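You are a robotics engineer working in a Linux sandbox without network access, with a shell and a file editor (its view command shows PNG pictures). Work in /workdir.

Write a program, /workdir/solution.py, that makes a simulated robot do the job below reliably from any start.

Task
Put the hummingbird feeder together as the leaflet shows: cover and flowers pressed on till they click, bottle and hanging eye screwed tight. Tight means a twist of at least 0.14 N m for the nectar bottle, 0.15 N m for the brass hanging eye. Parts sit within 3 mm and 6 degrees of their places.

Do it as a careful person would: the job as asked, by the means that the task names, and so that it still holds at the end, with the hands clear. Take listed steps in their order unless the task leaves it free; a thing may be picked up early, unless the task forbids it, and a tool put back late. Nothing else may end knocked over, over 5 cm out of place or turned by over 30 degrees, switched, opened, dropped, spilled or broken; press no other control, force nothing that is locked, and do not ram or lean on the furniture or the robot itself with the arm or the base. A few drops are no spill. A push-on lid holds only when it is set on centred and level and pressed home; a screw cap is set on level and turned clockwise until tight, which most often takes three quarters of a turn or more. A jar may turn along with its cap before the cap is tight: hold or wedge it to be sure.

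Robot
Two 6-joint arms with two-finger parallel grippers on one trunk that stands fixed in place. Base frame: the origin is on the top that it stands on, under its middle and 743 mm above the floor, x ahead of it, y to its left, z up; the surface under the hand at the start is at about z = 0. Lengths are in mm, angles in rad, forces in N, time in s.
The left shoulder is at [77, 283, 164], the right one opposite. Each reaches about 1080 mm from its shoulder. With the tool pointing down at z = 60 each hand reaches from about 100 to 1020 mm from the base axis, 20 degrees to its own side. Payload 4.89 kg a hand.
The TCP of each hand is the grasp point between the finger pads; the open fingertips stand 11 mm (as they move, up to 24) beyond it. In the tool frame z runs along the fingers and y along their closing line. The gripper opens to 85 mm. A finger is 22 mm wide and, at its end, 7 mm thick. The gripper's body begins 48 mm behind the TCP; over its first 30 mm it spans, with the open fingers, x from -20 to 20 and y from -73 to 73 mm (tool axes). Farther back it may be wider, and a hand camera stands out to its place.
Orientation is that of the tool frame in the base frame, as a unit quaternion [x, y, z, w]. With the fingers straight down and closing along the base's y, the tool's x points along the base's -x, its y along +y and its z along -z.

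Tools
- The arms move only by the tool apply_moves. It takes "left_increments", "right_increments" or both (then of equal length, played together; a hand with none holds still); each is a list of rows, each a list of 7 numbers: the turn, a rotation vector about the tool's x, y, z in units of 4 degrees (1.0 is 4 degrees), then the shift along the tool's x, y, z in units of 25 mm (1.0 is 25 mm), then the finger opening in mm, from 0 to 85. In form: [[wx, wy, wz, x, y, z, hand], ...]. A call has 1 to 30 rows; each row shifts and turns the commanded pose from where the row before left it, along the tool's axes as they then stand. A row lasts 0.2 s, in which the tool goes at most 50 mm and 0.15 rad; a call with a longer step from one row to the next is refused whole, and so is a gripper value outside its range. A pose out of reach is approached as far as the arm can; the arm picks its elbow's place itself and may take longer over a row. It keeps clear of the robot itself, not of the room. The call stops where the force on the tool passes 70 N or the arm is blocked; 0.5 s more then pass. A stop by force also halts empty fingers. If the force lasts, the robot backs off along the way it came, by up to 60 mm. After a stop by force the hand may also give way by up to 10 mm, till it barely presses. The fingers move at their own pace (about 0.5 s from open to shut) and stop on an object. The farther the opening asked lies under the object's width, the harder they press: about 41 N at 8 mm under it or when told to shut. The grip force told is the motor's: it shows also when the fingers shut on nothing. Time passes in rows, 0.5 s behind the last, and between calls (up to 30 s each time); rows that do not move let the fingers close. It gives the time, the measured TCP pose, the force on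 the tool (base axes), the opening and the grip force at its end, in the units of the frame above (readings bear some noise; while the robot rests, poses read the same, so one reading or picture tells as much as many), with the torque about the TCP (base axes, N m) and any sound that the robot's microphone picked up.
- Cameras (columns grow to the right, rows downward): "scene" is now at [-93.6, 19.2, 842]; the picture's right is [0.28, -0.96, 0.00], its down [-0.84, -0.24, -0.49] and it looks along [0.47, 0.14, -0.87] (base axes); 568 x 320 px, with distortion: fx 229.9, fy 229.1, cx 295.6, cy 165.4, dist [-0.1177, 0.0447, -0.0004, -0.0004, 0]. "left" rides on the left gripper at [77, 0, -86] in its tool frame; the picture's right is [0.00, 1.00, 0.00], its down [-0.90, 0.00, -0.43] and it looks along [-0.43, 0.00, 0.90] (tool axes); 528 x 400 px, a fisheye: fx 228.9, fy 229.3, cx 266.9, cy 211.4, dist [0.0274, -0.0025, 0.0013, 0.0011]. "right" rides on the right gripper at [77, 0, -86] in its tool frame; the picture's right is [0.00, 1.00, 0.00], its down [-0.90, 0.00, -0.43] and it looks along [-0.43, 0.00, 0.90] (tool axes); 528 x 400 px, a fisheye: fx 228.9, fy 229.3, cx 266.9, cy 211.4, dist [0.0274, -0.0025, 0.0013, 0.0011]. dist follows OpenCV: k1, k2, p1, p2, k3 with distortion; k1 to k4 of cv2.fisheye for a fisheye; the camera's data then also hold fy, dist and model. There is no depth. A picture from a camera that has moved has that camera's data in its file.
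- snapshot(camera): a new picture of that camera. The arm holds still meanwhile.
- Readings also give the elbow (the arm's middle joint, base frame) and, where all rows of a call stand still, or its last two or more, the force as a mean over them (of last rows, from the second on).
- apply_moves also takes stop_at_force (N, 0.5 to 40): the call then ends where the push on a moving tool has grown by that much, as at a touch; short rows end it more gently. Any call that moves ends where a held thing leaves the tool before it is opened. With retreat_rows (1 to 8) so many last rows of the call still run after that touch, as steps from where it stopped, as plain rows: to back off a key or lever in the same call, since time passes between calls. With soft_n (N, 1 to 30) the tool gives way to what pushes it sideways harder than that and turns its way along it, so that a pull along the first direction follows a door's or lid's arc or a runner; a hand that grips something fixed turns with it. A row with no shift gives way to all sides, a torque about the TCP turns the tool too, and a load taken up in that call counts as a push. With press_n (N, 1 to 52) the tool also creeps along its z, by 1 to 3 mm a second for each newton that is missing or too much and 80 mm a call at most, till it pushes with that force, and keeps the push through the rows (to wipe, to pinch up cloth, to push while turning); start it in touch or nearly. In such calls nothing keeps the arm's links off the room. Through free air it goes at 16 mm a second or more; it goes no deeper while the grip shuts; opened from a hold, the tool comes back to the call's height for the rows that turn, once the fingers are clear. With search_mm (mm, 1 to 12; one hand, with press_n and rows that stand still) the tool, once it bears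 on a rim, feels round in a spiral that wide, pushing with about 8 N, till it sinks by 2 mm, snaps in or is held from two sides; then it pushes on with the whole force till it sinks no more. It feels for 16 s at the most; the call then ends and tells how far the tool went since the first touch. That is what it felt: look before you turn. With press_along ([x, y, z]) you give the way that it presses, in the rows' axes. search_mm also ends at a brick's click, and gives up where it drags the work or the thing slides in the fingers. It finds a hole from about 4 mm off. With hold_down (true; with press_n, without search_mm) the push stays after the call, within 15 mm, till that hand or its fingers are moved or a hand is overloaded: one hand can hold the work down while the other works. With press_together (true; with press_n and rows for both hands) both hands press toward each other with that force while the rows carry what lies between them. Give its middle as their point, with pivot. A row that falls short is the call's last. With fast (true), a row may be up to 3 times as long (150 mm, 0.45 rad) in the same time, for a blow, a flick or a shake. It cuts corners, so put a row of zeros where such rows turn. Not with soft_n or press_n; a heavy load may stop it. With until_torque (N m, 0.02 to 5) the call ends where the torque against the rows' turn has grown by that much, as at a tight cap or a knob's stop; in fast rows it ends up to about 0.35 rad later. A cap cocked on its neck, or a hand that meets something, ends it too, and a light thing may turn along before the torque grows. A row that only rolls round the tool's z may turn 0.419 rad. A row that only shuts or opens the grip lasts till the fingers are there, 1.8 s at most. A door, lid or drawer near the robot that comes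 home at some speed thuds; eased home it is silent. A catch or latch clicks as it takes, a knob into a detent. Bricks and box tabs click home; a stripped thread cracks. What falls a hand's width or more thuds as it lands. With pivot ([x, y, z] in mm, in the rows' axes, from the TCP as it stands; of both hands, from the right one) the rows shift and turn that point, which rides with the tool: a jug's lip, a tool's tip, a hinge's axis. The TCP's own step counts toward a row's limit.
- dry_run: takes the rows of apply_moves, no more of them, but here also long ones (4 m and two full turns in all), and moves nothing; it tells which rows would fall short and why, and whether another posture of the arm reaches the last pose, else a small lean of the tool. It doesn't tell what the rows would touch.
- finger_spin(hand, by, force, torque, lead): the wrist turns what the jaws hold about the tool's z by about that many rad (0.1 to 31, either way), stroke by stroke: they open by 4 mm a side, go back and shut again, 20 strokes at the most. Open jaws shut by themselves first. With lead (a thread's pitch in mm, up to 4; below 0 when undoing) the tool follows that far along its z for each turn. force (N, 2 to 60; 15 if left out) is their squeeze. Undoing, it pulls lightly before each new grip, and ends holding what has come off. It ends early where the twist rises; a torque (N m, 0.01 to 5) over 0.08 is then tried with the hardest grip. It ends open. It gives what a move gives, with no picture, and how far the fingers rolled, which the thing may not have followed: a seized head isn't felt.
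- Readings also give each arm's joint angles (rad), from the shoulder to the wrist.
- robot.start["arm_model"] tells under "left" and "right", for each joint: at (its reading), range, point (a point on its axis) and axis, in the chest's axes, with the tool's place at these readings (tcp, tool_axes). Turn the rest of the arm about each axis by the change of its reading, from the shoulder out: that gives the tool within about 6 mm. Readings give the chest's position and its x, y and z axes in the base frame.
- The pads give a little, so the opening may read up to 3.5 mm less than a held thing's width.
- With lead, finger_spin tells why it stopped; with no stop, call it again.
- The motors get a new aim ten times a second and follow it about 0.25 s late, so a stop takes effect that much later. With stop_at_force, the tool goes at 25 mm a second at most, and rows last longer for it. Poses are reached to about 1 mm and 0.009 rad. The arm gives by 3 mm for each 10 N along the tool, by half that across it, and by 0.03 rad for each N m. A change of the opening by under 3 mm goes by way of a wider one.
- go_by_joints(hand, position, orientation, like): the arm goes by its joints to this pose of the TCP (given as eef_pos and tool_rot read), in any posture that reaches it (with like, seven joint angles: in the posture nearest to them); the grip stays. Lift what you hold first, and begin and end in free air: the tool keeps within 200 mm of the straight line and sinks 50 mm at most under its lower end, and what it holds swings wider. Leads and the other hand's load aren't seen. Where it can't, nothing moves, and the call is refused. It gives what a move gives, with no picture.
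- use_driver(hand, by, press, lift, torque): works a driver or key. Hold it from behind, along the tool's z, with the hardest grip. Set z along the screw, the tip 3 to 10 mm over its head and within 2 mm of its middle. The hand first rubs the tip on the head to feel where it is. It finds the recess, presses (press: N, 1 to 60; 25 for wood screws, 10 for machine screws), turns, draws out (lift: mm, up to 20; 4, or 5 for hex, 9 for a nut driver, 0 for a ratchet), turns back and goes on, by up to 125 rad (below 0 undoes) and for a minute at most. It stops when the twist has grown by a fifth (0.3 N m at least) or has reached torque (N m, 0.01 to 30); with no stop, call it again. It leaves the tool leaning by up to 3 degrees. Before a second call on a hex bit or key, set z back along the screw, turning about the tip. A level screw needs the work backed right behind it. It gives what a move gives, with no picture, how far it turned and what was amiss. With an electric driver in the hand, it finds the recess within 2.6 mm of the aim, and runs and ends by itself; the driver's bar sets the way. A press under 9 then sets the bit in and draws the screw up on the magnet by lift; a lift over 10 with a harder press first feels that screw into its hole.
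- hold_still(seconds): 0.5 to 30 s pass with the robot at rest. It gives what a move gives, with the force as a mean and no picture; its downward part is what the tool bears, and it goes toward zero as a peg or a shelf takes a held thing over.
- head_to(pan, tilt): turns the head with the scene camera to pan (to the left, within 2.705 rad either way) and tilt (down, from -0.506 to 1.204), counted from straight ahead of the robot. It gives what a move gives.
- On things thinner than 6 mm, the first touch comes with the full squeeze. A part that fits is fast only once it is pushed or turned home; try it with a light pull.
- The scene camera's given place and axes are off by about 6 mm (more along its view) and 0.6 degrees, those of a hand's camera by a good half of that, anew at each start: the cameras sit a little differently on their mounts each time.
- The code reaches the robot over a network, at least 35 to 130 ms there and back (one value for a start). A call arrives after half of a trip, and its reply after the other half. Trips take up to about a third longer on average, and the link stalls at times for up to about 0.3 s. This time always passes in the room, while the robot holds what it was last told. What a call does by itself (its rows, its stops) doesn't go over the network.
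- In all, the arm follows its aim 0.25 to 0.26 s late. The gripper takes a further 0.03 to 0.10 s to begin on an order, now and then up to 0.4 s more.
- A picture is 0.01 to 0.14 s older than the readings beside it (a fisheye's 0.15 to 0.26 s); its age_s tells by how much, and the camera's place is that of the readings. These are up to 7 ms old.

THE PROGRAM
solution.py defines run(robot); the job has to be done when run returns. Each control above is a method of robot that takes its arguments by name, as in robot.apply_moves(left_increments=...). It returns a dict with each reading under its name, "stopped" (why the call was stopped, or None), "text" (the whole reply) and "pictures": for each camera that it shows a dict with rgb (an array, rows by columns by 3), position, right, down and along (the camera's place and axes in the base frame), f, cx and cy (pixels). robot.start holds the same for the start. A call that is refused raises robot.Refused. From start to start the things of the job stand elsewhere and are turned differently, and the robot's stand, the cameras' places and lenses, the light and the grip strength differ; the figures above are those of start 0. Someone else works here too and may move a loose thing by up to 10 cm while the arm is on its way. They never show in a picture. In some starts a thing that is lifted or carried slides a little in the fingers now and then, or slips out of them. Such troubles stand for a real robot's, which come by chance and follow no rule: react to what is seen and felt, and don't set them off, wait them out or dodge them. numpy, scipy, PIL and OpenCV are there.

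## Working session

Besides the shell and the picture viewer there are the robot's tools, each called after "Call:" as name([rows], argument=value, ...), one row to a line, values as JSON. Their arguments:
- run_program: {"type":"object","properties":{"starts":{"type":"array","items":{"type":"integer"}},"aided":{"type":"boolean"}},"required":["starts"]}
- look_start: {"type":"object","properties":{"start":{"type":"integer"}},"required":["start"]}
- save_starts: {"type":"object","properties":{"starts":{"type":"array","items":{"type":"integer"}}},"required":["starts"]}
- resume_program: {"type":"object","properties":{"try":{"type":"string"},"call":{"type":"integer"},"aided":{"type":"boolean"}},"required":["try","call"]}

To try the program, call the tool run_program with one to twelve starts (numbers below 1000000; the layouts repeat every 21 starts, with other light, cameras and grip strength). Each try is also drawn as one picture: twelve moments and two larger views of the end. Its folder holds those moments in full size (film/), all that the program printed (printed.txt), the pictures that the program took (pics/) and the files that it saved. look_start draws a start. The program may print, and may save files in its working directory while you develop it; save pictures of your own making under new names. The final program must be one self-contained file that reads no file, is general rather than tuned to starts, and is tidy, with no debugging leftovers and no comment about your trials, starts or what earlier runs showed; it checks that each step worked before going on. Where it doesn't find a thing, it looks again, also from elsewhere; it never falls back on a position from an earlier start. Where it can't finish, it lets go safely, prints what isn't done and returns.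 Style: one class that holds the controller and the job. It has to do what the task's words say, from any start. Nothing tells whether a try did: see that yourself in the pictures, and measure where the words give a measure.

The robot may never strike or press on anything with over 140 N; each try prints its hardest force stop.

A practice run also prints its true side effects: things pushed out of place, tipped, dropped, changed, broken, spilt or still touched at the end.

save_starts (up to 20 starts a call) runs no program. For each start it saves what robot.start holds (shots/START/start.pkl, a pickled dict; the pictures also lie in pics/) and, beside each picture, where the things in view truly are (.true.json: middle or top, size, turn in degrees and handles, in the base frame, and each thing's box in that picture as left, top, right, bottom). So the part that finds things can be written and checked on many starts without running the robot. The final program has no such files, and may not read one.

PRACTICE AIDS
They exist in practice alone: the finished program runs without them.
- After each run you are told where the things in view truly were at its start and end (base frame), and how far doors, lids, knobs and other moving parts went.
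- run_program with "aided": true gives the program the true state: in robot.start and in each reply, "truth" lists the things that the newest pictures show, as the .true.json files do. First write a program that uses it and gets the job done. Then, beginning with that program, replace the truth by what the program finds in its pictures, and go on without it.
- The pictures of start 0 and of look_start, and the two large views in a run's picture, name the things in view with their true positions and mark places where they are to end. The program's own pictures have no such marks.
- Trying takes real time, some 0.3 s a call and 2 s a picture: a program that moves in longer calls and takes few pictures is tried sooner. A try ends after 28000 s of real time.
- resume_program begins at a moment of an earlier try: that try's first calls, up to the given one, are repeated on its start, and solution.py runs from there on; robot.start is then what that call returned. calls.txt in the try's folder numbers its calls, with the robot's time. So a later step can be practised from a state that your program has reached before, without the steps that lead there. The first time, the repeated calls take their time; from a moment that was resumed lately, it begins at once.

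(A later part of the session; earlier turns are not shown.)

```bash
cd /workdir && cat src/a_head.py src/b_parts.py src/g1_motion.py
```

```text
"""Puts the hummingbird feeder together: cover, four flowers, bottle, roof, ant moat, hanging eye.

Parts are found by colour in the scene and hand pictures and then measured by fitting their
outlines. Lengths are in mm, angles in rad, forces in N, torques in N m. A frame is a 4 x 4 matrix.
"""
import contextlib
import functools
import itertools
import re
from types import SimpleNamespace

import cv2
import numpy as np
from scipy.spatial.transform import Rotation

UP = np.array([0.0, 0.0, 1.0])
HANDS = ("left", "right")


# ---------------------------------------------------------------- frames

def unit(v):
    v = np.asarray(v, float)
    return v / (np.linalg.norm(v, axis=-1, keepdims=True) + 1e-12)


def turn(vector):
    return Rotation.from_rotvec(vector).as_matrix()


def turn_vector(matrix):
    return Rotation.from_matrix(matrix).as_rotvec()


def wrap(angle, period=2 * np.pi):
    return (angle + period / 2) % period - period / 2


def heading(angle):
    return np.stack([np.cos(angle), np.sin(angle), np.zeros_like(angle)], -1)


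def frame(position=(0, 0, 0), axes=None):
    out = np.eye(4)
    out[:3, 3] = position
    if axes is not None:
        out[:3, :3] = axes
    return out


def inverse(pose):
    return frame(-pose[:3, :3].T @ pose[:3, 3], pose[:3, :3].T)


def apply(pose, points):
    return np.asarray(points, float) @ pose[:3, :3].T + pose[:3, 3]


def shifted(pose, by):
    return frame(pose[:3, 3] + by, pose[:3, :3])


def tilt_of(pose):
    return float(np.arccos(np.clip(pose[2, 2], -1, 1)))


def yaw_of(pose):
    return float(np.arctan2(pose[1, 0], pose[0, 0]))


def gap(a, b):
    """Distance on the table between two frames."""
    return float(np.linalg.norm(a[:2, 3] - b[:2, 3]))


def fingers_down(yaw, lean=0.0):
    """Tool axes: the camera looks towards yaw and the fingers lean that way from straight down."""
    return turn(UP * yaw) @ turn([0, -lean, 0]) @ np.diag([-1.0, 1.0, -1.0])



# ---------------------------------------------------------------- shapes

def circle(radius, height, count=None, centre=(0, 0)):
    """Points and tangents of a level circle."""
    angles = np.linspace(0, 2 * np.pi, count or int(np.clip(radius * 2.5, 14, 100)), endpoint=False)
    return radius * heading(angles) + [*centre, height], heading(angles + np.pi / 2)


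def wire(corners, step=5.0):
    """Points and tangents along straight pieces, the corners left out."""
    points, tangents = [], []
    for a, b in zip(corners[:-1], corners[1:]):
        count = max(1, int(np.linalg.norm(b - a) / step))
        points.append(a + (np.arange(count)[:, None] + 0.5) / count * (b - a))
        tangents.append(np.tile(unit(b - a), (count, 1)))
    return np.vstack(points), np.vstack(tangents)


PERCH = 87.8 * heading(np.arange(17) * np.pi / 8) + 12 * UP
SPOKES = [np.outer([68, 84], heading(np.pi / 4 + k * np.pi / 2)) + 12 * UP for k in range(4)]
HOLES = 46.0 * heading(np.arange(4) * np.pi / 2) + 10.5 * UP
BLOCK = np.array([90.0, 60.0, 10.0])
BLOCK_FOOT = np.array([[1, 1, 0], [-1, 1, 0], [-1, -1, 0], [1, -1, 0], [1, 1, 0]]) * BLOCK
RING = tuple(a[:, [0, 2, 1]] + [0, 0, z] for a, z in zip(circle(12.5, 0, 28), (29.5, 0)))

# Each part is a profile (radius, height) turned about its z axis, with its foot at z = 0.
# blob: colour, height and radius of the patch it is found by; creases: circles that show as edges;
# lines: other edges; tubes: (points, tangents, radius); bulk: the profile to keep clear of; tipped: tilts at which it can also rest.
SHAPES = {
    "dish": dict(blob=("green", 18, 55), profile=[(0, 0), (64, 0), (65.5, 30), (62.5, 30), (60, 3), (0, 3)],
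                 creases=[(65.5, 30), (62.5, 30)], bulk=[(0, 0), (91, 0), (91, 15), (66, 15), (66, 30), (0, 30)],
                 tubes=[(*wire(PERCH, 8), 2.0)] + [(*wire(spoke, 3), 2.0) for spoke in SPOKES]),
    "cover": dict(blob=("red", 10, 55), creases=[(66.7, 10.5), (19.5, 26.8), (15, 26.8)],
                  profile=[(0, 0), (60, 0), (60, 7), (66.7, 7), (66.7, 10.5), (19.5, 10.5), (19.5, 26.8), (15, 26.8),
                           (15, 10.5), (0, 10.5)], lines=[circle(4.8, h[2], 16, h[:2]) for h in HOLES]),
    "flower": dict(blob=("yellow", 14, 12), creases=[(4, 0), (13.3, 20.5)], lines=[circle(2.4, 15.5, 30)],
                   profile=[(0, 0), (4, 0), (4, 9), (11.3, 9), (13, 13), (13.3, 20.5), (2.4, 15.5), (0, 15.5)],
                   tipped=(0.89, 1.52, np.pi)),
    "bottle": dict(blob=("copper", 128, 22), creases=[(25.8, 121.2), (26.2, 130), (26, 40.6), (13.8, 1), (2.7, 191)],
                   blurred=(0, 16, 40),
                   profile=[(0, 0), (13, 0), (13, 16), (26, 40), (26, 121.3), (26, 130), (12, 133), (12, 140.5), (2.8, 140.5),
                            (2.8, 192), (0, 192)], tipped=(np.pi / 2,)),
    "roof": dict(blob=("copper", 10, 55), creases=[(70.6, 0.7), (12.9, 21.2), (12.2, 34.4), (3.1, 34.5)],
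                 profile=[(0, 18), (12, 18), (70, 0), (70.6, 0), (70.6, 1), (12.5, 21.2), (12.2, 34.4), (0, 34.4)]),
    "cup": dict(blob=("red", 18, 22), creases=[(22.3, 1.4), (24.1, 25.7), (22, 26.6), (7, 28), (3.5, 28)],
                profile=[(0, 0), (22, 0), (24, 26), (22, 26), (19.5, 2), (7, 2), (7, 28), (0, 28)], blurred=(0, 2),
                bulk=[(0, 0), (24, 0), (24, 28), (0, 28)], tipped=(np.pi / 2, np.pi)),
    "eye": dict(blob=("brass", 10, 10), creases=[(10.8, 0), (11, 11.3)], tubes=[(*RING, 3.0)],
                profile=[(0, 0), (11, 0), (11, 11.3), (4, 11.3), (4, 15), (0, 15)],
                bulk=[(0, 0), (11, 0), (15.5, 24), (15.5, 35), (7, 45), (0, 45)], tipped=(1.83,)),
    "block": dict(blob=("wood", 20, 55), profile=[], creases=[], lines=[wire(BLOCK_FOOT), wire(BLOCK_FOOT + 20 * UP)]),
}
LEAFLET, LEAFLET_SLOPE = np.array([210.0, 96.5, 265.0]), 0.53
ORDER = ("cover", "flower", "flower", "flower", "flower", "bottle", "roof", "cup", "eye")
SNAPS = ("cover", "flower")
NAMES = {"cover": "feeder cover", "flower": "feeding flower", "bottle": "nectar bottle", "roof": "rain roof",
         "cup": "ant moat cup", "eye": "hanging eye", "dish": "nectar dish"}
# Grips on a standing and on a lying part: the height on its axis, how far the fingertips may pass it, the width there.
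GRIPS = {"cover": [(20, 7, 39)], "flower": [(16.5, 5, 27), (15, 5, 27)], "bottle": [(158, 16, 5.5), (100, 12, 52)],
         "roof": [(28.5, 5.5, 26)], "cup": [(22, 11, 48), (20, 8, 47)], "eye": [(29.5, 11.5, 6), (29.5, 4, 31)]}
TWIST_GRIPS = {"bottle": (137, 3.7, 24), "eye": GRIPS["eye"][0]}
# Height of a part's foot when it misses and bears on the rim, how far it sinks when it finds its way in,
# how far off it may be for that, and the height of its foot when it is home.
FITS = {"cover": (30, 4, 2.5, 23), "flower": (34, 4, 2.2, 25), "bottle": (50, 6, 1.3, 34), "roof": (208, 6, 1.2, 156),
        "cup": (226, 6, 1.0, 191.5), "eye": (226, 3, 0.9, 219.5)}
PITCH, TIGHT = {"bottle": 3.0, "eye": 1.0}, 0.2
# A push keeps the dish from turning along; with too much of it, any sideways load pries the cover off.
SCREWING_PRESS = {"bottle": 4.0, "eye": 3.0}
CELL, BORDER = 0.25, 30.0


@functools.cache
def distance_table(kind, bulky):
    shape = SHAPES[kind]
    profile = np.array(shape.get("bulk", shape["profile"]) if bulky else shape["profile"], float)
    size = np.ceil((profile.max(0) + [BORDER, 2 * BORDER]) / CELL).astype(int)
    solid = np.zeros(size[::-1], np.uint8)
    cv2.fillPoly(solid, [np.round((profile + [0, BORDER]) / CELL).astype(np.int32)], 1)
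    outside, inside = (cv2.distanceTransform(side, cv2.DIST_L2, cv2.DIST_MASK_PRECISE) for side in (1 - solid, solid))
    return (outside - np.maximum(inside - 1, 0)) * CELL


def distance_to(kind, points, bulky=True):
    """Signed distance of points, given in the thing's own frame, from its surface."""
    if kind == "block":
        beyond = abs(points - BLOCK[2] * UP) - BLOCK
        return np.linalg.norm(np.maximum(beyond, 0), axis=-1) + np.minimum(beyond.max(-1), 0)
    if kind == "leaflet":
        face = (LEAFLET_SLOPE * points[..., 2] - LEAFLET[1] - points[..., 1]) / np.hypot(1, LEAFLET_SLOPE)
        return np.maximum(face, (abs(points) - LEAFLET).max(-1))
    table = distance_table(kind, bulky)
    across, up = np.hypot(points[..., 0], points[..., 1]) / CELL, (points[..., 2] + BORDER) / CELL
    column, row = np.minimum(across, table.shape[1] - 1), np.clip(up, 0, table.shape[0] - 1)
    return table[(row + 0.5).astype(int), (column + 0.5).astype(int)] + np.hypot(across - column, up - row) * CELL * 0.8


@functools.cache
def solids(kind):
    """Convex pieces of a thing, each as its colour and a cloud of points."""
    if kind == "block":
        rim = np.vstack([wire(BLOCK_FOOT, 30)[0], BLOCK_FOOT])
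        return [("wood", np.vstack([rim, rim + 2 * BLOCK[2] * UP]))]
    shape, pieces = SHAPES[kind], []
    for low, high in zip(shape["profile"][:-1], shape["profile"][1:]):
        if high[1] > low[1]:
            colour = shape["blob"][0] if kind != "bottle" else "pink" if low[1] < 120 else "copper" if low[1] < 140 else "brass"
            pieces.append((colour, np.vstack([circle(*end, 20)[0] for end in (low, high)])))
    if kind == "eye":
        beads = RING[0][::2, None] + 3.0 * np.vstack([np.eye(3), -np.eye(3)])
        pieces += [("brass", np.vstack(pair)) for pair in zip(beads, np.roll(beads, 1, 0))]
    return pieces


@functools.cache
def extent(kind):
    """Middle of a thing in its own frame, and the radius of a ball round it."""
    points = np.vstack([cloud for _, cloud in solids(kind)])
    middle = UP * points[:, 2].max() / 2
    return middle, np.linalg.norm(points - middle, axis=1).max()


def middle_of(kind, pose):
    return apply(pose, extent(kind)[0])


def crease_of(profile, crease, camera):
    """The part of a crease at which one of the two faces that meet there is turned to the camera."""
    corner = np.argmin(np.linalg.norm(np.subtract(profile, crease), axis=1))
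    points, tangents = circle(*crease)
    outward, sight = np.cross(tangents, UP), unit(camera - points)
    facing = [(sight * (rise * outward - spread * UP)).sum(1) > 0.05
              for spread, rise in unit(np.diff(profile[max(corner - 1, 0):corner + 2], axis=0))]
    return points[np.any(facing, 0)], tangents[np.any(facing, 0)]


def edges_of(kind, camera):
    """Points and tangents of all edges and outlines as seen from this point of the part's frame."""
    shape = SHAPES[kind]
    curves = [crease_of(shape["profile"], crease, camera) for crease in shape["creases"]] + shape.get("lines", [])
    away, towards = np.hypot(camera[0], camera[1]) + 1e-6, np.arctan2(camera[1], camera[0])
    for (r0, z0), (r1, z1) in zip(shape["profile"][:-1], shape["profile"][1:]):
        cosine = (r0 + (r1 - r0) * (camera[2] - z0) / (z1 - z0)) / away if z1 - z0 > 4 else 1
        for side in (-1, 1) if abs(cosine) < 1 and z0 not in shape.get("blurred", ()) else ():
            outward = heading(towards + side * np.arccos(cosine))
            curves.append(wire([r0 * outward + z0 * UP, r1 * outward + z1 * UP], 3.0))
    for points, tangents, radius in shape.get("tubes", []):
        across = radius * unit(np.cross(tangents, camera - points))
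        curves += [(points + across, tangents), (points - across, tangents)]
    return tuple(np.vstack(part) for part in zip(*curves))


# ---------------------------------------------------------------- the job

class FeederJob:
    """Drives the robot and puts the feeder together, one arm at a time."""

    def __init__(self, robot):
        self.robot, self.reading = robot, robot.start
        self.shoulder = {hand: np.add(robot.start["chest position"], robot.start["arm_model"][hand]["point"][0])
                         for hand in HANDS}
        self.command = dict.fromkeys(HANDS, 85.0)
        self.correction = dict.fromkeys(HANDS + ("scene",), np.eye(4))
        self.calibrated = set()
        self.things, self.feeder = [], []
        self.names = itertools.count()
        self.held = self.dropped = None
        self.sounds = []

    # ------------------------------------------------------------ readings and plain moves

    def call(self, control, **arguments):
        self.reading = getattr(self.robot, control)(**arguments)
        for line in re.findall(r"heard: (.*)", self.reading["text"]):
            self.sounds += re.findall(r"[a-z]+", line)

    def tool(self, hand):
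        return frame(self.reading[hand + "_eef_pos"], Rotation.from_quat(self.reading[hand + "_tool_rot"]).as_matrix())

    def width(self, hand):
        return self.reading[hand + "_opening"]

    def rows(self, hand, start, poses):
        steps = [inverse(before) @ pose for before, pose in zip([start, *poses], poses)]
        return {hand + "_increments": [[*map(float, turn_vector(step[:3, :3]) / np.radians(4)), *map(float, step[:3, 3] / 25),
                                        float(self.command[hand])] for step in steps]}

    def in_reach(self, hand, poses):
        return "fall short" not in self.robot.dry_run(**self.rows(hand, self.tool(hand), poses))["text"]

    def play(self, hand, poses, **options):
        """Goes through these poses, a row for each. Tells whether the move was stopped."""
        for first in range(0, len(poses), 30):
            start = self.tool(hand)
            if first and np.linalg.norm((poses[first - 1] - start)[:3, 3]) > 6:
                start = poses[first - 1]
            self.call("apply_moves", **self.rows(hand, start, poses[first:first + 30]), **options)
            if self.reading["stopped"]:
                return True
        return False

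    def move(self, hand, pose, step=20.0, **options):
        return self.play(hand, [*straight(self.tool(hand), pose, step), pose], **options)

    def settle(self, hand, pose, within=0.6):
        """Corrects the hand until its measured pose is the one asked for."""
        for _ in range(4):
            error = inverse(self.tool(hand)) @ pose
            if np.linalg.norm(error[:3, 3]) < within and np.linalg.norm(turn_vector(error[:3, :3])) < 0.012 * within / 0.6:
                return
            if self.move(hand, pose, 5.0, stop_at_force=5.0):
                return

    def back_off(self, hand, by=HOVER):
        self.move(hand, self.tool(hand) @ frame(-by * UP), 12.0)

    def fingers(self, hand, opening):
        self.command[hand] = float(np.clip(opening, 0, 85))
        self.call("apply_moves", **{hand + "_increments": [[0.0] * 6 + [self.command[hand]]]})

    def shut(self, hand, width):
        """Shuts the fingers, slowly where they are to meet a thing of this width."""
        self.command[hand] = 0.0
        self.call("apply_moves", **{hand + "_increments": [[0.0] * 6 + [opening] for opening in (width + 7.0, width + 3.5, width, 0.0)]})

    # ------------------------------------------------------------ keeping clear

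    def of_kind(self, kind):
        return [thing for thing in self.things if thing.kind == kind]

    def bulk(self, hand, opening=None, leeway=0.0):
        """The hand and what it holds, the latter less some leeway, or else the bare hand at this opening, as balls."""
        balls = hand_balls(opening or min(self.width(hand), 85))
        if self.held and self.held.hand == hand and not opening:
            points = apply(self.held.in_hand, np.vstack([cloud[::2] for _, cloud in solids(self.held.kind)[:8]]))
            balls = np.vstack([balls, np.column_stack([points, np.full(len(points), -leeway)])])
        return balls

    def room_from_things(self, balls, ignore=()):
        """Least distance of each set of balls from the table and the things on it."""
        room = (balls[..., 2] - balls[..., 3]).min(-1)
        for thing in self.things:
            if thing is not self.held and thing not in ignore:
                distance = distance_to(thing.kind, apply(inverse(thing.pose), balls[..., :3])) - balls[..., 3]
                room = np.minimum(room, distance.min(-1) - (8 if thing.kind == "leaflet" else 0))
        return room

    def room_for_arm(self, hand, poses, balls):
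        """What is left of the margins that the arm keeps from itself, the mast, the things and the wall."""
        links, exists = arm_links(self.shoulder[hand], SIDE[hand], poses)
        arm, tool = link_balls(links[:, 2:]), placed_balls(poses, balls)
        wrist = np.concatenate([link_balls(links[:, 5:]), tool], 1)
        whole = np.concatenate([arm, tool], 1)
        rooms = [np.where(exists, 1e3, -1e3), capsule_room(wrist, links[:, :3]) - 36, capsule_room(whole, MAST) - 34,
                 capsule_room(tool, links[:, 3:5]) - 30, self.room_from_things(arm[:, 16:]) - 20]
        for leaflet in self.of_kind("leaflet"):
            local, base = (apply(inverse(leaflet.pose), points) for points in (whole[..., :3], self.shoulder[hand]))
            wall = base[1] + 72 if base[1] > -130 else 120 + 0.33 * abs(local[..., 0])
            rooms.append((wall - local[..., 1] - whole[..., 3]).min(-1))
        return np.min(rooms, axis=0)

    def room(self, hand, poses, margin=18.0, opening=None):
        return np.minimum(self.room_for_arm(hand, poses, self.bulk(hand, opening, 18.0)),
                          self.room_from_things(placed_balls(poses, self.bulk(hand, opening))) - margin)

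    def capsules(self, hand, pose):
        """An arm with its hand, as capsules."""
        balls = placed_balls(pose[None], np.array([[0, 0, -20, 62], [0, 0, -75, 76], [75, 0, -100, 28]], float))[0]
        links = arm_links(self.shoulder[hand], SIDE[hand], pose[None])[0][0]
        return np.vstack([links, np.column_stack([balls[:, :3], balls])])

    def room_from_other(self, hand, poses, other_pose):
        links = arm_links(self.shoulder[hand], SIDE[hand], poses)[0]
        balls = np.concatenate([link_balls(links[:, 2:]), placed_balls(poses, self.bulk(hand, leeway=6.0))], 1)
        return capsule_room(balls, self.capsules(OTHER[hand], other_pose)) - 38

    def parking(self, hand):
        """High poses in which an arm may wait, the nearest first."""
        bearings = SIDE[hand] * np.array([0.0, -0.45, 0.4, 0.85, 1.3] if self.of_kind("leaflet") else [0.0, -0.45])
        position = self.shoulder[hand] * [1, 1, 0] + PARKING_RADIUS * heading(bearings) + PARKING_HEIGHT * UP
        poses = poses_with_roll(self.shoulder[hand], SIDE[hand], position, np.tile(-UP, (len(bearings), 1)), 0 * bearings)
        poses = poses[self.room(hand, poses) >= 0]
        return sorted(poses, key=lambda pose: gap(pose, self.tool(hand))) or [self.tool(hand)]

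    def workable(self, hand, poses, margin=18.0, opening=None, squeeze=0.0):
        """Room at these poses, given that the other arm may be parked wherever it suits and be passed closer by squeeze."""
        room = self.room(hand, poses, margin, opening)
        good = room >= 0
        if good.any():
            apart = np.max([self.room_from_other(hand, poses[good], pose) for pose in self.parking(OTHER[hand])], axis=0)
            room[good] = np.minimum(apart + squeeze, room[good])
        return room

    def ways(self, hand, goal):
        """Ways to the goal that are clear of all but the other arm."""
        step = 25.0 if self.held and self.held.hand == hand else 40.0
        for poses in routes(self.shoulder[hand], SIDE[hand], self.tool(hand), goal, step):
            if passable(poses, lambda some: self.room(hand, some)):
                yield poses

    def route(self, hand, ways, other_pose):
        """The first of these ways that is clear of the other arm, or None."""
        return next((poses[1:] for poses in ways if passable(poses, lambda some: self.room_from_other(hand, some, other_pose))), None)

    def travel(self, hand, goal, then=(), make_way=True):
        """Goes to a pose in free air, if there is a way. The other arm is parked clear of the poses that follow, too."""
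        other, ends = OTHER[hand], np.array([goal, *then])
        places = [(min(self.room_from_other(hand, ends, pose).min(), 0), pose) for pose in self.parking(other)]
        places = sorted([place for place in places if place[0] >= -SQUEEZE], key=lambda place: -place[0])
        any_way, *copies = itertools.tee(self.ways(hand, goal), len(places) + 1)
        for (_, waiting), ways in zip(places, copies):
            way = self.route(hand, ways, waiting)
            parked = np.linalg.norm((waiting - self.tool(other))[:3, 3]) < 15
            way_out = [] if parked or way is None else self.route(other, self.ways(other, waiting), self.tool(hand))
            if way is not None and way_out is not None:
                self.follow(other, way_out)
                self.follow(hand, way)
                return True
        only_crowded = make_way and bool(places) and next(any_way, None) is not None
        return only_crowded and self.park(hand) and self.travel(hand, goal, then, False)

    def park(self, hand):
        """Takes an arm to a waiting pose. Tells whether it had to move for that."""
        for pose in self.parking(hand):
            way = self.route(hand, self.ways(hand, pose), self.tool(OTHER[hand]))
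            if way is not None:
                self.follow(hand, way)
                return len(way) > 5
        return False

    def follow(self, hand, way):
        if len(way) and (self.play(hand, way) or np.linalg.norm((way[-1] - self.tool(hand))[:3, 3]) > 15):
            raise RuntimeError(f"the {hand} arm was held up on its way")
        if len(way) > 1 and np.linalg.norm((way[-1] - self.tool(hand))[:3, 3]) > 5:
            self.move(hand, way[-1])
```

```bash
cd /workdir && cat src/g2_seeing.py src/g3_handling.py
```

```text
    # ------------------------------------------------------------ seeing

    def look(self, camera):
        return self.view_of(camera, self.robot.snapshot(camera=camera)["pictures"][camera])

    def view_of(self, camera, picture):
        arms = [self.capsules(hand, self.tool(hand))[:7 if hand == camera else None] for hand in HANDS]
        pole = np.linspace([0, 0, 100, 20], [-140, 0, 745, 20], 30)
        robot = np.vstack([link_balls(np.vstack([MAST[:2], *arms])), pole])
        gripper = () if camera == "scene" else (camera, self.tool(camera), min(self.width(camera), 85))
        return develop(make_view(picture, self.correction[camera], robot, *gripper))

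    def look_at(self, hand, target, distance, slant, roll):
        """A list with one picture of a point, from the side that leaves the wrist nearest to this roll, or with none."""
        others = [other for other in self.things if np.linalg.norm(other.pose[:2, 3] - target[:2]) > 15]
        for farther, flatter in ((0, 1), (50, 1), (50, 0.7), (140, 1), (140, 0.6), (260, 0.7)):
            poses = view_poses(target, distance + farther, slant * flatter)
            poses = poses[self.workable(hand, poses) >= 0]
            blocked = [hidden(target, (pose @ CAMERA)[:3, 3], others, slack=7.0) for pose in poses]
            for pose in poses[np.argsort(abs(self.roll(hand, poses) - roll) + 2.5 * np.array(blocked))[:6:3]]:
                if self.travel(hand, pose):
                    return [self.look(hand)]
        return []

    def roll(self, hand, poses=None):
        return roll_of(self.shoulder[hand], SIDE[hand], self.tool(hand) if poses is None else poses)

    def others(self, thing):
        return [other for other in self.things if other is not thing]

    def loose(self, kind):
        return [thing for thing in self.of_kind(kind) if thing not in self.feeder]

    def missing(self):
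        return [kind for kind in ("dish", *dict.fromkeys(ORDER)) if len(self.of_kind(kind)) < max(ORDER.count(kind), 1)]

    def add(self, kind, pose):
        self.things.append(SimpleNamespace(name=next(self.names), kind=kind, pose=pose, tries=0, fast=kind == "dish",
                                           spots=[], shunned={hand: [] for hand in HANDS}))

    def floor_at(self, place):
        """Height of what a small thing would lie on at this place."""
        for thing in self.of_kind("block") + [thing for thing in self.feeder if thing.kind == "cover"]:
            top = 20.0 if thing.kind == "block" else 34.0
            if distance_to(thing.kind, apply(inverse(thing.pose), [*place[:2], top - 2])) < 0:
                return top
        return 0.0

    def finds(self, kind, views, others, tilts, wanted=lambda place: True):
        """Likely poses of a thing, on the table or on other things, that no other thing takes up, as (score, pose)."""
        found, radius = [], SHAPES[kind]["blob"][2]
        for tilt, floor in itertools.product(tilts, (0.0, 20.0, 34.0) if radius < 30 else (0.0,)):
            found += candidates(kind, views, others, tilt, floor,
                                lambda place: wanted(place) and (radius > 30 or self.floor_at(place) == floor))
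        return [(score, pose) for score, pose in found if score > 0.3 and self.vacant(kind, pose, others)]

    def vacant(self, kind, pose, others):
        patch, radius = patch_of(kind, pose), SHAPES[kind]["blob"][2]
        return all(distance_to(other.kind, apply(inverse(other.pose), patch)) > min(0.25 * radius, 8) for other in others)

    def identify(self, views, tipped):
        """Finds everything but the feeder anew in these views: the large things first, and the clearest of them first."""
        self.things = self.feeder + self.of_kind("leaflet") * bool(self.feeder)
        for kinds in (("dish", "cover", "roof", "block"), ("bottle", "cup", "flower", "eye")):
            found = [(score, kind, pose) for kind in kinds if kind in self.missing() + ["block"]
                     for score, pose in self.finds(kind, views, self.things, (0.0, *SHAPES[kind].get("tipped", ()) * tipped))]
            for _, kind, pose in sorted(found, key=lambda entry: -entry[0]):
                if len(self.of_kind(kind)) < max(ORDER.count(kind), 1) and self.vacant(kind, pose, self.things):
                    self.add(kind, pose)
            if not self.of_kind("leaflet"):
                score, pose = find_leaflet(views, np.array([np.zeros(3)] + [thing.pose[:3, 3] for thing in self.things]))
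                if score > 0.25:
                    self.add("leaflet", pose)

    def survey(self):
        """Looks over the table with all three cameras, from further places as long as a part is missing."""
        for hand in HANDS:
            self.park(hand)
        views = []
        for pan in (1.5, -1.3, 0.2):
            self.call("head_to", pan=pan, tilt=1.2)
            views.append(self.look("scene"))
        for swing, height in ((0.0, 365), (1.3, 340), (-1.3, 340)):
            for hand, lookouts in LOOKOUTS.items():
                for x, y, yaw in lookouts:
                    pose = frame([x, y, height], fingers_down(yaw + swing, -0.2))
                    if self.workable(hand, pose[None])[0] >= 0 and self.travel(hand, pose):
                        views.append(self.look(hand))
                self.identify(views, tipped=bool(self.feeder or swing))
            if not self.missing():
                break
        self.feeder = self.feeder or self.of_kind("dish")
        if not self.feeder:
            raise RuntimeError("the nectar dish was not found")

    def shows(self, thing, view):
        return likeness([window(view, thing.kind, thing.pose)], thing.kind, thing.pose)

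    def refine(self, thing, views, others):
        """Fits a loose thing to the edges in the views. Gives the share of its edges that agrees."""
        patch = patch_of(thing.kind, thing.pose)
        raised = float(self.floor_at(patch) > 0 and thing.kind != "block")
        spins = thing.kind in ("eye", "block") or 0.3 < tilt_of(thing.pose) < 3
        spread = [3, 3, 6 * raised, 0.03 * raised, 0.03 * raised, 0.2 * spins]
        agreement = fit_edges(views, [([thing], frame(patch), spread)], others, reaches=(8, 5, 3, 2, 1.5)[1 - int(raised):])
        if thing.kind == "cover":
            spin_into_place(views, [thing])
            agreement = fit_edges(views, [([thing], frame(patch), [1, 1, 0, 0, 0, 0.03])], others, reaches=(2, 1.5))
        return agreement

    def recognise(self, part, views, reach=150.0):
        """Finds a loose part within reach of its last place, and how it lies. Tells whether it is there."""
        last, others, trials = patch_of(part.kind, part.pose), self.others(part), []
        tilts, reach = (0.0, *SHAPES[part.kind].get("tipped", ())), reach + SHAPES[part.kind]["blob"][2]
        found = self.finds(part.kind, views, others, tilts, lambda place: np.linalg.norm((place - last)[:2]) < reach)
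        found = [(score - np.linalg.norm((patch_of(part.kind, pose) - last)[:2]) / 1000
                  - (0.03 + 0.05 * (len(views) < 2)) * (tilt_of(pose) > 0.3), pose) for score, pose in found]
        for score, pose in sorted(found, key=lambda entry: -entry[0])[:4]:
            trial = SimpleNamespace(kind=part.kind, pose=pose)
            trials.append((score + 0.4 * self.refine(trial, views, others), trial.pose))
        merit, pose = max(trials, key=lambda entry: entry[0], default=(0, None))
        if merit > 0.5:
            part.pose = pose
        return merit > 0.5

    def fit_feeder(self, views):
        """Measures where the feeder stands, also if it was moved. Tells whether it was seen."""
        before, marker = [thing.pose for thing in self.feeder], self.feeder[0]
        for thing in self.feeder:
            marker = thing if thing.kind in ("cover", "roof") else marker

        def fit_from(jump):
            for thing, pose in zip(self.feeder, before):
                thing.pose = shifted(pose, jump)
            pivot, copies = frame(self.feeder[0].pose[:3, 3]), [dict(view) for view in views]
            slack = [0, 0, 6 * (views[0]["hand"] not in self.calibrated), 0, 0, 0]
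            fit_edges(copies, [(self.feeder, pivot, [3, 3, 0, 0, 0, 0])], self.things, slack, (7, 4, 2.5))
            if marker.kind != "roof":
                spin_into_place(copies, self.feeder)
            return fit_edges(copies, [(self.feeder, pivot, [1, 1, 0, 0, 0, 0.03])], self.things, slack, (2, 1.5))

        if fit_from(0) < 0.5:
            for thing, pose in zip(self.feeder, before):
                thing.pose = pose
            found = candidates(marker.kind, views, self.of_kind("leaflet"), floor=marker.pose[2, 3],
                               wanted=lambda place: np.linalg.norm(place[:2] - marker.pose[:2, 3]) < 160)
            jumps = [np.zeros(3)] + [(pose - marker.pose)[:3, 3] * [1, 1, 0] for score, pose in found[:2] if score > 0.15]
            if fit_from(max(jumps, key=fit_from)) < 0.33:
                for thing, pose in zip(self.feeder, before):
                    thing.pose = pose
                return False
        stack = [thing for thing in self.feeder if thing.kind in ("bottle", "roof", "cup", "eye") and thing.fast]
        if stack:
            fit_edges(views, [(stack, frame(stack[0].pose[:3, 3]), [0.3, 0.3, 0, 0.006, 0.006, 0])], self.things,
                      reaches=(3, 2, 1.5))
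        return True

    def feeder_top(self):
        return max(apply(thing.pose, 2 * extent(thing.kind)[0])[2] for thing in self.feeder)

    def view_feeder(self, hand, height, distance, slant, roll):
        """Looks at the feeder at this height and measures it; from farther off and other sides if it does not show."""
        for farther, aside in ((0, 0), (120, 1.5), (0, -1.5), (200, 3)):
            target = self.feeder[0].pose[:3, 3] + height * UP
            views = self.look_at(hand, target, distance + farther, slant, wrap(roll + aside))
            if views and self.fit_feeder(views) and np.linalg.norm(self.feeder[0].pose[:2, 3] - target[:2]) < 40:
                return views
        raise RuntimeError("the feeder is not to be seen")

    def calibrate(self, hand):
        """Finds how a hand's camera sits on its mount, from views all round the feeder."""
        if hand in self.calibrated:
            return
        views, side, height = [], np.sign(self.roll(hand)) or 1.0, min(self.feeder_top() / 2, 60)
        for distance, slant, roll in ((200, 0.45, 2.4), (270, 0.75, 0.8), (200, 0.45, -0.8), (230, 0.6, -2.4)):
            before = self.feeder[0].pose
            view = self.view_feeder(hand, height, distance + 2 * (height - 15), slant, side * roll)
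            views = views * (gap(before, self.feeder[0].pose) < 20) + view
        groups = [(self.feeder, frame(self.feeder[0].pose[:3, 3]), [5, 5, 0, 0, 0, 0.05])]
        groups += [([thing], frame(thing.pose[:3, 3]), [5, 5, 0, 0, 0, 0]) for thing in self.loose("cover") + self.loose("roof")]
        given = views[0]["pose"]
        if fit_edges(views, groups, self.things, [4, 4, 4, 0.007, 0.007, 0.007], (9, 7, 5, 3, 2, 1.5, 1.5)) < 0.35 or len(views) < 3:
            raise RuntimeError(f"the {hand} camera could not be calibrated")
        self.correction[hand] = self.correction[hand] @ inverse(given) @ views[0]["pose"]
        self.calibrated.add(hand)

    # ------------------------------------------------------------ picking up and putting down

    def grasps(self, part, lean):
        """Tool poses (stance, offset on the pad) that hold a part with this extra lean, their costs, and the part's width."""
        tilt, bearing = tilt_of(part.pose), np.arctan2(part.pose[1, 2], part.pose[0, 2])
        height, deepest, width = GRIPS[part.kind][-1 if tilt > 0.3 else 0]
        point, leans = apply(part.pose, height * UP), {lean, -lean}
        lowest = point[2] - deepest if tilt <= 0.3 else self.floor_at(point) + 1.8
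        if tilt > 2.6:
            stances = [(yaw, way * (0.75 - lean), 0) for yaw in YAWS for way in (-1, 1)]
        elif tilt > 0.3:
            stances = [(bearing + np.pi * (way > 0), way * tilt / 2 + more, 0) for way in (-1, 1) for more in leans]
        elif part.kind == "eye":
            stances = [(yaw_of(part.pose) + half + askew, slope, 12 * abs(askew))
                       for half in (0, np.pi) for askew in (0, -0.3, 0.3, -0.6, 0.6) for slope in leans]
        else:
            stances = [(yaw, slope, 0) for yaw in YAWS for slope in leans]
        poses, costs = [], []
        for (yaw, slope, cost), side in itertools.product(stances, (0, -4, 4, -7, 7)):
            axes = fingers_down(yaw, slope)
            corner = 11 * abs(axes[2, 0]) + side * axes[2, 0]
            depth = min(deepest, (point[2] - lowest - corner) / np.cos(slope))
            sound = depth > -1 and abs(slope) < 1.1 and (slope or not side or part.kind not in PITCH)
            poses.append(frame(point - axes @ [side, 0, fingertip(width) - depth], axes))
            costs.append(cost + 0.5 * abs(side) + 0.6 * (deepest - depth) if sound else np.inf)
        return np.reshape(poses, (-1, 5, 4, 4)), np.reshape(costs, (-1, 5)), width

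    def best_grasp(self, part, hands):
        """The hand, pose, opening and width of the roomiest grasp among those that lean least, or None."""
        for squeeze, lean in itertools.product((0.0, SQUEEZE), (0.0, 0.2, 0.4, 0.6)):
            poses, costs, width = self.grasps(part, lean)
            ways = poses[:, :, None] @ np.array([frame(-back * UP) for back in (0, 15, 40, HOVER)])
            options, efforts = [], {}
            for hand in hands:
                room = self.workable(hand, ways[:, 0, ::3].reshape(-1, 4, 4), -50.0, width + 15, squeeze).reshape(-1, 2).min(1)
                for tool_z in part.shunned[hand]:
                    room[poses[:, 0, :3, 2] @ tool_z > 0.985] = -1
                roll = self.roll(hand, poses[:, 0])
                effort = 0.5 * abs(roll - self.roll(hand)) + 0.5 * abs(roll) + 3 * hands.index(hand) - 0.1 * np.minimum(room, 12)
                efforts[hand] = np.where(room >= 0, effort, np.inf)
            for extra in (15, 9):
                opening = max(width, 27 if part.kind == "eye" else 15) + extra
                balls = placed_balls(ways.reshape(-1, 4, 4), hand_balls(opening)).reshape(costs.size, -1, 4)
                room = self.room_from_things(balls, [part]).reshape(costs.shape)
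                own = distance_to(part.kind, apply(inverse(part.pose), balls[..., :3])) - balls[..., 3]
                fits = (room > 1) & (own.min(1).reshape(costs.shape) > -0.5)
                for hand in hands:
                    cost = np.where(fits, costs + efforts[hand][:, None] - 1.5 * np.minimum(room, 5) - 0.2 * extra, np.inf)
                    options.append((cost.min(), hand, poses.reshape(-1, 4, 4)[cost.argmin()], opening, width))
            cost, *choice = min(options, key=lambda option: option[0])
            if cost < np.inf:
                return choice
        return None

    def find(self, part):
        """Chooses a hand for a loose part and finds the part with its camera. Gives the hand and its view."""
        hands = sorted(HANDS, key=lambda hand: (hand not in self.calibrated, hand == "left"))
        choice = self.best_grasp(part, hands)
        hand = choice[0] if choice else min(HANDS, key=lambda hand: abs(np.linalg.norm(part.pose[:3, 3] - self.shoulder[hand]) - 550))
        self.calibrate(hand)
        middle, size = middle_of(part.kind, part.pose), extent(part.kind)[1]
        roll = 1.3 * (part.tries % 3 - 1) * bool(part.tries)
        for distance, slant, aside, reach in ((165 + size, 0.8, 0, 60), (300 + size, 0.5, 0.9, 170), (380 + size, 0.45, -1.5, 400)):
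            views = self.look_at(hand, middle, distance, slant, roll + aside)
            if views and self.recognise(part, views, reach):
                if tilt_of(part.pose) > 0.3:
                    views += self.look_at(hand, middle_of(part.kind, part.pose), 165 + size, 0.5, self.roll(hand) - 1.6 * np.sign(self.roll(hand)))
                    self.recognise(part, views, 30)
                return hand, views
        self.survey()
        raise RuntimeError(f"the {NAMES[part.kind]} had to be searched for")

    def hover(self, part):
        """Brings an open hand over a loose part, measuring it until the grasp stands firm. Gives that grasp."""
        hand, views = self.find(part)
        for number in range(5):
            choice = self.best_grasp(part, [hand])
            if choice is None:
                part.shunned[hand].clear()
                raise RuntimeError(f"no room to grip the {NAMES[part.kind]}")
            _, grasp, opening, _ = choice
            above = grasp @ frame(-HOVER * UP)
            change = inverse(self.tool(hand)) @ above
            if abs(self.command[hand] - opening) > 1:
                self.fingers(hand, opening)
            there = number and np.linalg.norm(change[:3, 3]) < 12 and np.linalg.norm(turn_vector(change[:3, :3])) < 0.6
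            if there:
                if np.linalg.norm(change[:3, 3]) > 4 or np.linalg.norm(turn_vector(change[:3, :3])) > 0.1:
                    self.move(hand, above)
                if self.in_reach(hand, straight(above, grasp)):
                    return choice
            if there or not self.travel(hand, above, [grasp]):
                part.shunned[hand].append(grasp[:3, 2])
                raise RuntimeError(f"no way to the {NAMES[part.kind]}")
            view = self.look(hand)
            views = (views[:2] if self.shows(part, view) > 0.25 else []) + [view]
            if not self.recognise(part, views, 30 if len(views) > 1 else 150):
                raise RuntimeError(f"the {NAMES[part.kind]} is no longer where it was")
            for block in self.of_kind("block"):
                if distance_to("block", apply(inverse(block.pose), part.pose[:3, 3])) < 60:
                    self.refine(block, views, self.others(block))
        raise RuntimeError(f"the {NAMES[part.kind]} does not show clearly")

    def grip(self, part, hand, grasp, opening, width):
        """Goes in from the hovering pose and shuts the fingers on a part."""
        for back, step, within in ((20, 8.0, 1.6), (0, 4.0, 0.9)):
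            if self.move(hand, grasp @ frame(-back * UP), step, stop_at_force=4.0):
                self.back_off(hand)
                raise RuntimeError(f"the fingers met something on the way to the {NAMES[part.kind]}")
            self.settle(hand, grasp @ frame(-back * UP), within)
        self.shut(hand, width)
        if not max(width - 4, 2.0) < self.width(hand) < width + 3.5:
            self.fingers(hand, opening)
            self.back_off(hand)
            raise RuntimeError(f"the fingers did not shut on the {NAMES[part.kind]}")
        part.hand, part.width, part.opening, self.held = hand, self.width(hand), opening, part
        part.grip = GRIPS[part.kind][-1 if tilt_of(part.pose) > 0.3 else 0][0] * UP
        self.square(part)

    def square(self, part):
        """Notes how a part sits in the hand, given that the pads have centred it and lined it up."""
        pose = inverse(self.tool(part.hand)) @ part.pose
        along = unit(pose[:3, 2] * [1, 0, 1])
        across = unit(pose[:3, 1] - along * (along @ pose[:3, 1]))
        if part.kind == "eye" and part.width < 12:
            across = np.array([0, np.sign(across[1]), 0])
        axes = np.column_stack([np.cross(across, along), across, along])
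        part.in_hand = frame(apply(pose, part.grip) * [1, 0, 1] - axes @ part.grip, axes)

    def carried(self):
        """Pose of the held part. Raises an error if it has turned in the fingers or left them."""
        part, width = self.held, self.width(self.held.hand)
        part.pose = self.tool(part.hand) @ part.in_hand
        if width < 2.0:
            self.held, self.dropped = None, part
            raise RuntimeError(f"the {NAMES[part.kind]} slipped out of the fingers")
        if width < part.width - 3.5:
            part.width = width
            raise RuntimeError(f"the {NAMES[part.kind]} turned in the fingers")
        return part.pose

    def fit_held(self, view):
        """Measures how the held part sits in the hand, as it may have slid up or down."""
        part, trials = self.held, []
        pivot = frame(apply(self.carried(), part.grip), view["tool"][:3, :3])
        for slide in np.arange(0, 40, 4) if part.kind == "bottle" else np.arange(-12, 13, 3):
            trial = SimpleNamespace(kind=part.kind, pose=shifted(part.pose, -slide * UP))
            agreement = fit_edges([view], [([trial], pivot, [0.9, 0.4, 1.5, 0.01, 0.02, 0.01])], [], reaches=(8, 5, 3, 2, 1.5, 1.5))
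            moved = abs(trial.pose[2, 3] - part.pose[2, 3])
            trials.append((agreement - 0.03 * min(moved, 2.5) - 0.002 * moved, trial.pose))
        part.pose = max(trials, key=lambda entry: entry[0])[1]
        part.in_hand = inverse(view["tool"]) @ part.pose

    def lift(self, by):
        self.move(self.held.hand, shifted(self.tool(self.held.hand), by * UP), 6.0)
        self.carried()

    def lower(self, pose, force, step):
        """Lowers the held part towards a pose until it bears on something. Gives the pose it has then."""
        part = self.held
        self.play(part.hand, straight(self.tool(part.hand), pose @ inverse(part.in_hand), step), stop_at_force=force)
        return self.carried()

    def let_go(self):
        part, self.held = self.held, None
        self.fingers(part.hand, part.opening)
        self.back_off(part.hand)

    @contextlib.contextmanager
    def at_turn_of(self, part):
        """Meanwhile the parts that go on before this one count as being on the feeder."""
        things, foot, earlier = self.things, self.feeder[0].pose, ORDER[:ORDER.index(part.kind)]
        stack = [SimpleNamespace(kind=kind, pose=shifted(foot, FITS[kind][3] * UP)) for kind in earlier if kind != "flower"]
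        self.things = [thing for thing in things if thing.kind not in earlier] + stack
        try:
            yield
        finally:
            self.things = things

    def free_spots(self, part):
        """Places round the feeder where the held part could be set down, the ones that are easy to get at first."""
        middle, size = extent(part.kind)
        spots = np.vstack([self.feeder[0].pose[:3, 3] + radius * heading(YAWS) for radius in (150, 185, 220)])
        space = np.min([distance_to(thing.kind, apply(inverse(thing.pose), spots + 12 * UP)) for thing in self.others(part)], 0)
        space -= min(size, 72)
        spots, space = spots[space > 12], space[space > 12]
        over = [frame(spot + (2 * middle[2] + 40) * UP, fingers_down(yaw, lean)) for spot in spots for yaw in YAWS[::3] for lean in (0, 0.7)]
        with self.at_turn_of(part):
            handy = (self.workable(part.hand, np.reshape(over, (-1, 4, 4)), 0.0, 60.0) > 5).reshape(-1, 16).mean(1)
        used = sum(np.linalg.norm(spots - spot, axis=1) < 50 for spot in part.spots)
        return spots[np.argsort(np.linalg.norm(spots - part.pose[:3, 3], axis=1) - 6 * np.minimum(space, 70) - 1200 * handy + 200 * used)]

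    def put_down(self):
        """Sets the held part on a free spot near the feeder, upright or as near to it as the hand can turn it."""
        part, hand = self.held, self.held.hand
        self.fit_held(self.look(hand))
        lean = np.arctan2(-part.in_hand[0, 2], -part.in_hand[2, 2])
        lean = lean if abs(lean) < 1.15 else 0.8 * np.sign(lean)
        for spot in self.free_spots(part)[:10]:
            poses = []
            for yaw in YAWS:
                axes = fingers_down(yaw, lean) @ part.in_hand[:3, :3]
                lowest = min((cloud @ axes[2]).min() for _, cloud in solids(part.kind))
                poses.append(frame([*(spot - axes @ extent(part.kind)[0])[:2], -lowest], axes))
            tools = np.array(poses) @ inverse(part.in_hand)
            raised = [tools + frame(8 * UP) - np.eye(4), tools + frame(40 * UP) - np.eye(4), tools @ frame(-HOVER * UP)]
            room = np.min([self.workable(hand, each, 3.0, part.opening) for each in raised], axis=0)
            for k in [k for k in np.argsort(abs(self.roll(hand, tools) - self.roll(hand))) if room[k] >= 0][:6:3]:
                if self.travel(hand, raised[1][k], [tools[k]]):
                    self.move(hand, raised[0][k], 8.0, stop_at_force=4.0)
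                    self.settle(hand, raised[0][k])
                    self.lower(shifted(poses[k], -5 * UP), 2.5, 0.7)
                    part.spots.append(spot)
                    return self.let_go()
        raise RuntimeError(f"no free spot for the {NAMES[part.kind]}")

    def pick_up(self, part):
        """Grips a loose part, lifts it clear and draws back the way the hand came."""
        try:
            self.grip(part, *self.hover(part))
            raised = shifted(self.tool(part.hand), (12 + self.floor_at(part.pose[:3, 3])) * UP)
            self.play(part.hand, [*straight(self.tool(part.hand), raised, 6.0), *straight(raised, raised @ frame(-55 * UP), 12.0)])
            self.carried()
        except RuntimeError:
            part.tries += 1
            raise

    def set_out(self, kind):
        """Moves a part to a handy spot if it will be hard to get at once the feeder stands tall."""
        for part in self.loose(kind):
            with self.at_turn_of(part):
                choice = self.best_grasp(part, HANDS)
            if not choice or np.pi - tilt_of(choice[1]) > (0.1 if kind in PITCH else 0.25):
                self.pick_up(part)
                self.put_down()

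    def fetch(self, kind):
        """Ends with a part of this kind hanging straight in the fingers. Sets it down first if it cannot be held so."""
        if not self.loose(kind):
            self.survey()
        if not self.loose(kind):
            raise RuntimeError(f"no {NAMES[kind]} was found")
        part = min(self.loose(kind), key=lambda part: (part.tries, gap(part.pose, self.feeder[0].pose)))
        for lean in (0.1,) * 5 if kind in PITCH else (0.25, 0.25, 0.45, 0.45, 0.45):
            self.pick_up(part)
            if np.pi - tilt_of(part.in_hand) < lean and tilt_of(part.pose) < 0.15:
                return part
            self.put_down()
        part.tries += 1
        raise RuntimeError(f"the {NAMES[kind]} does not stay upright")
```

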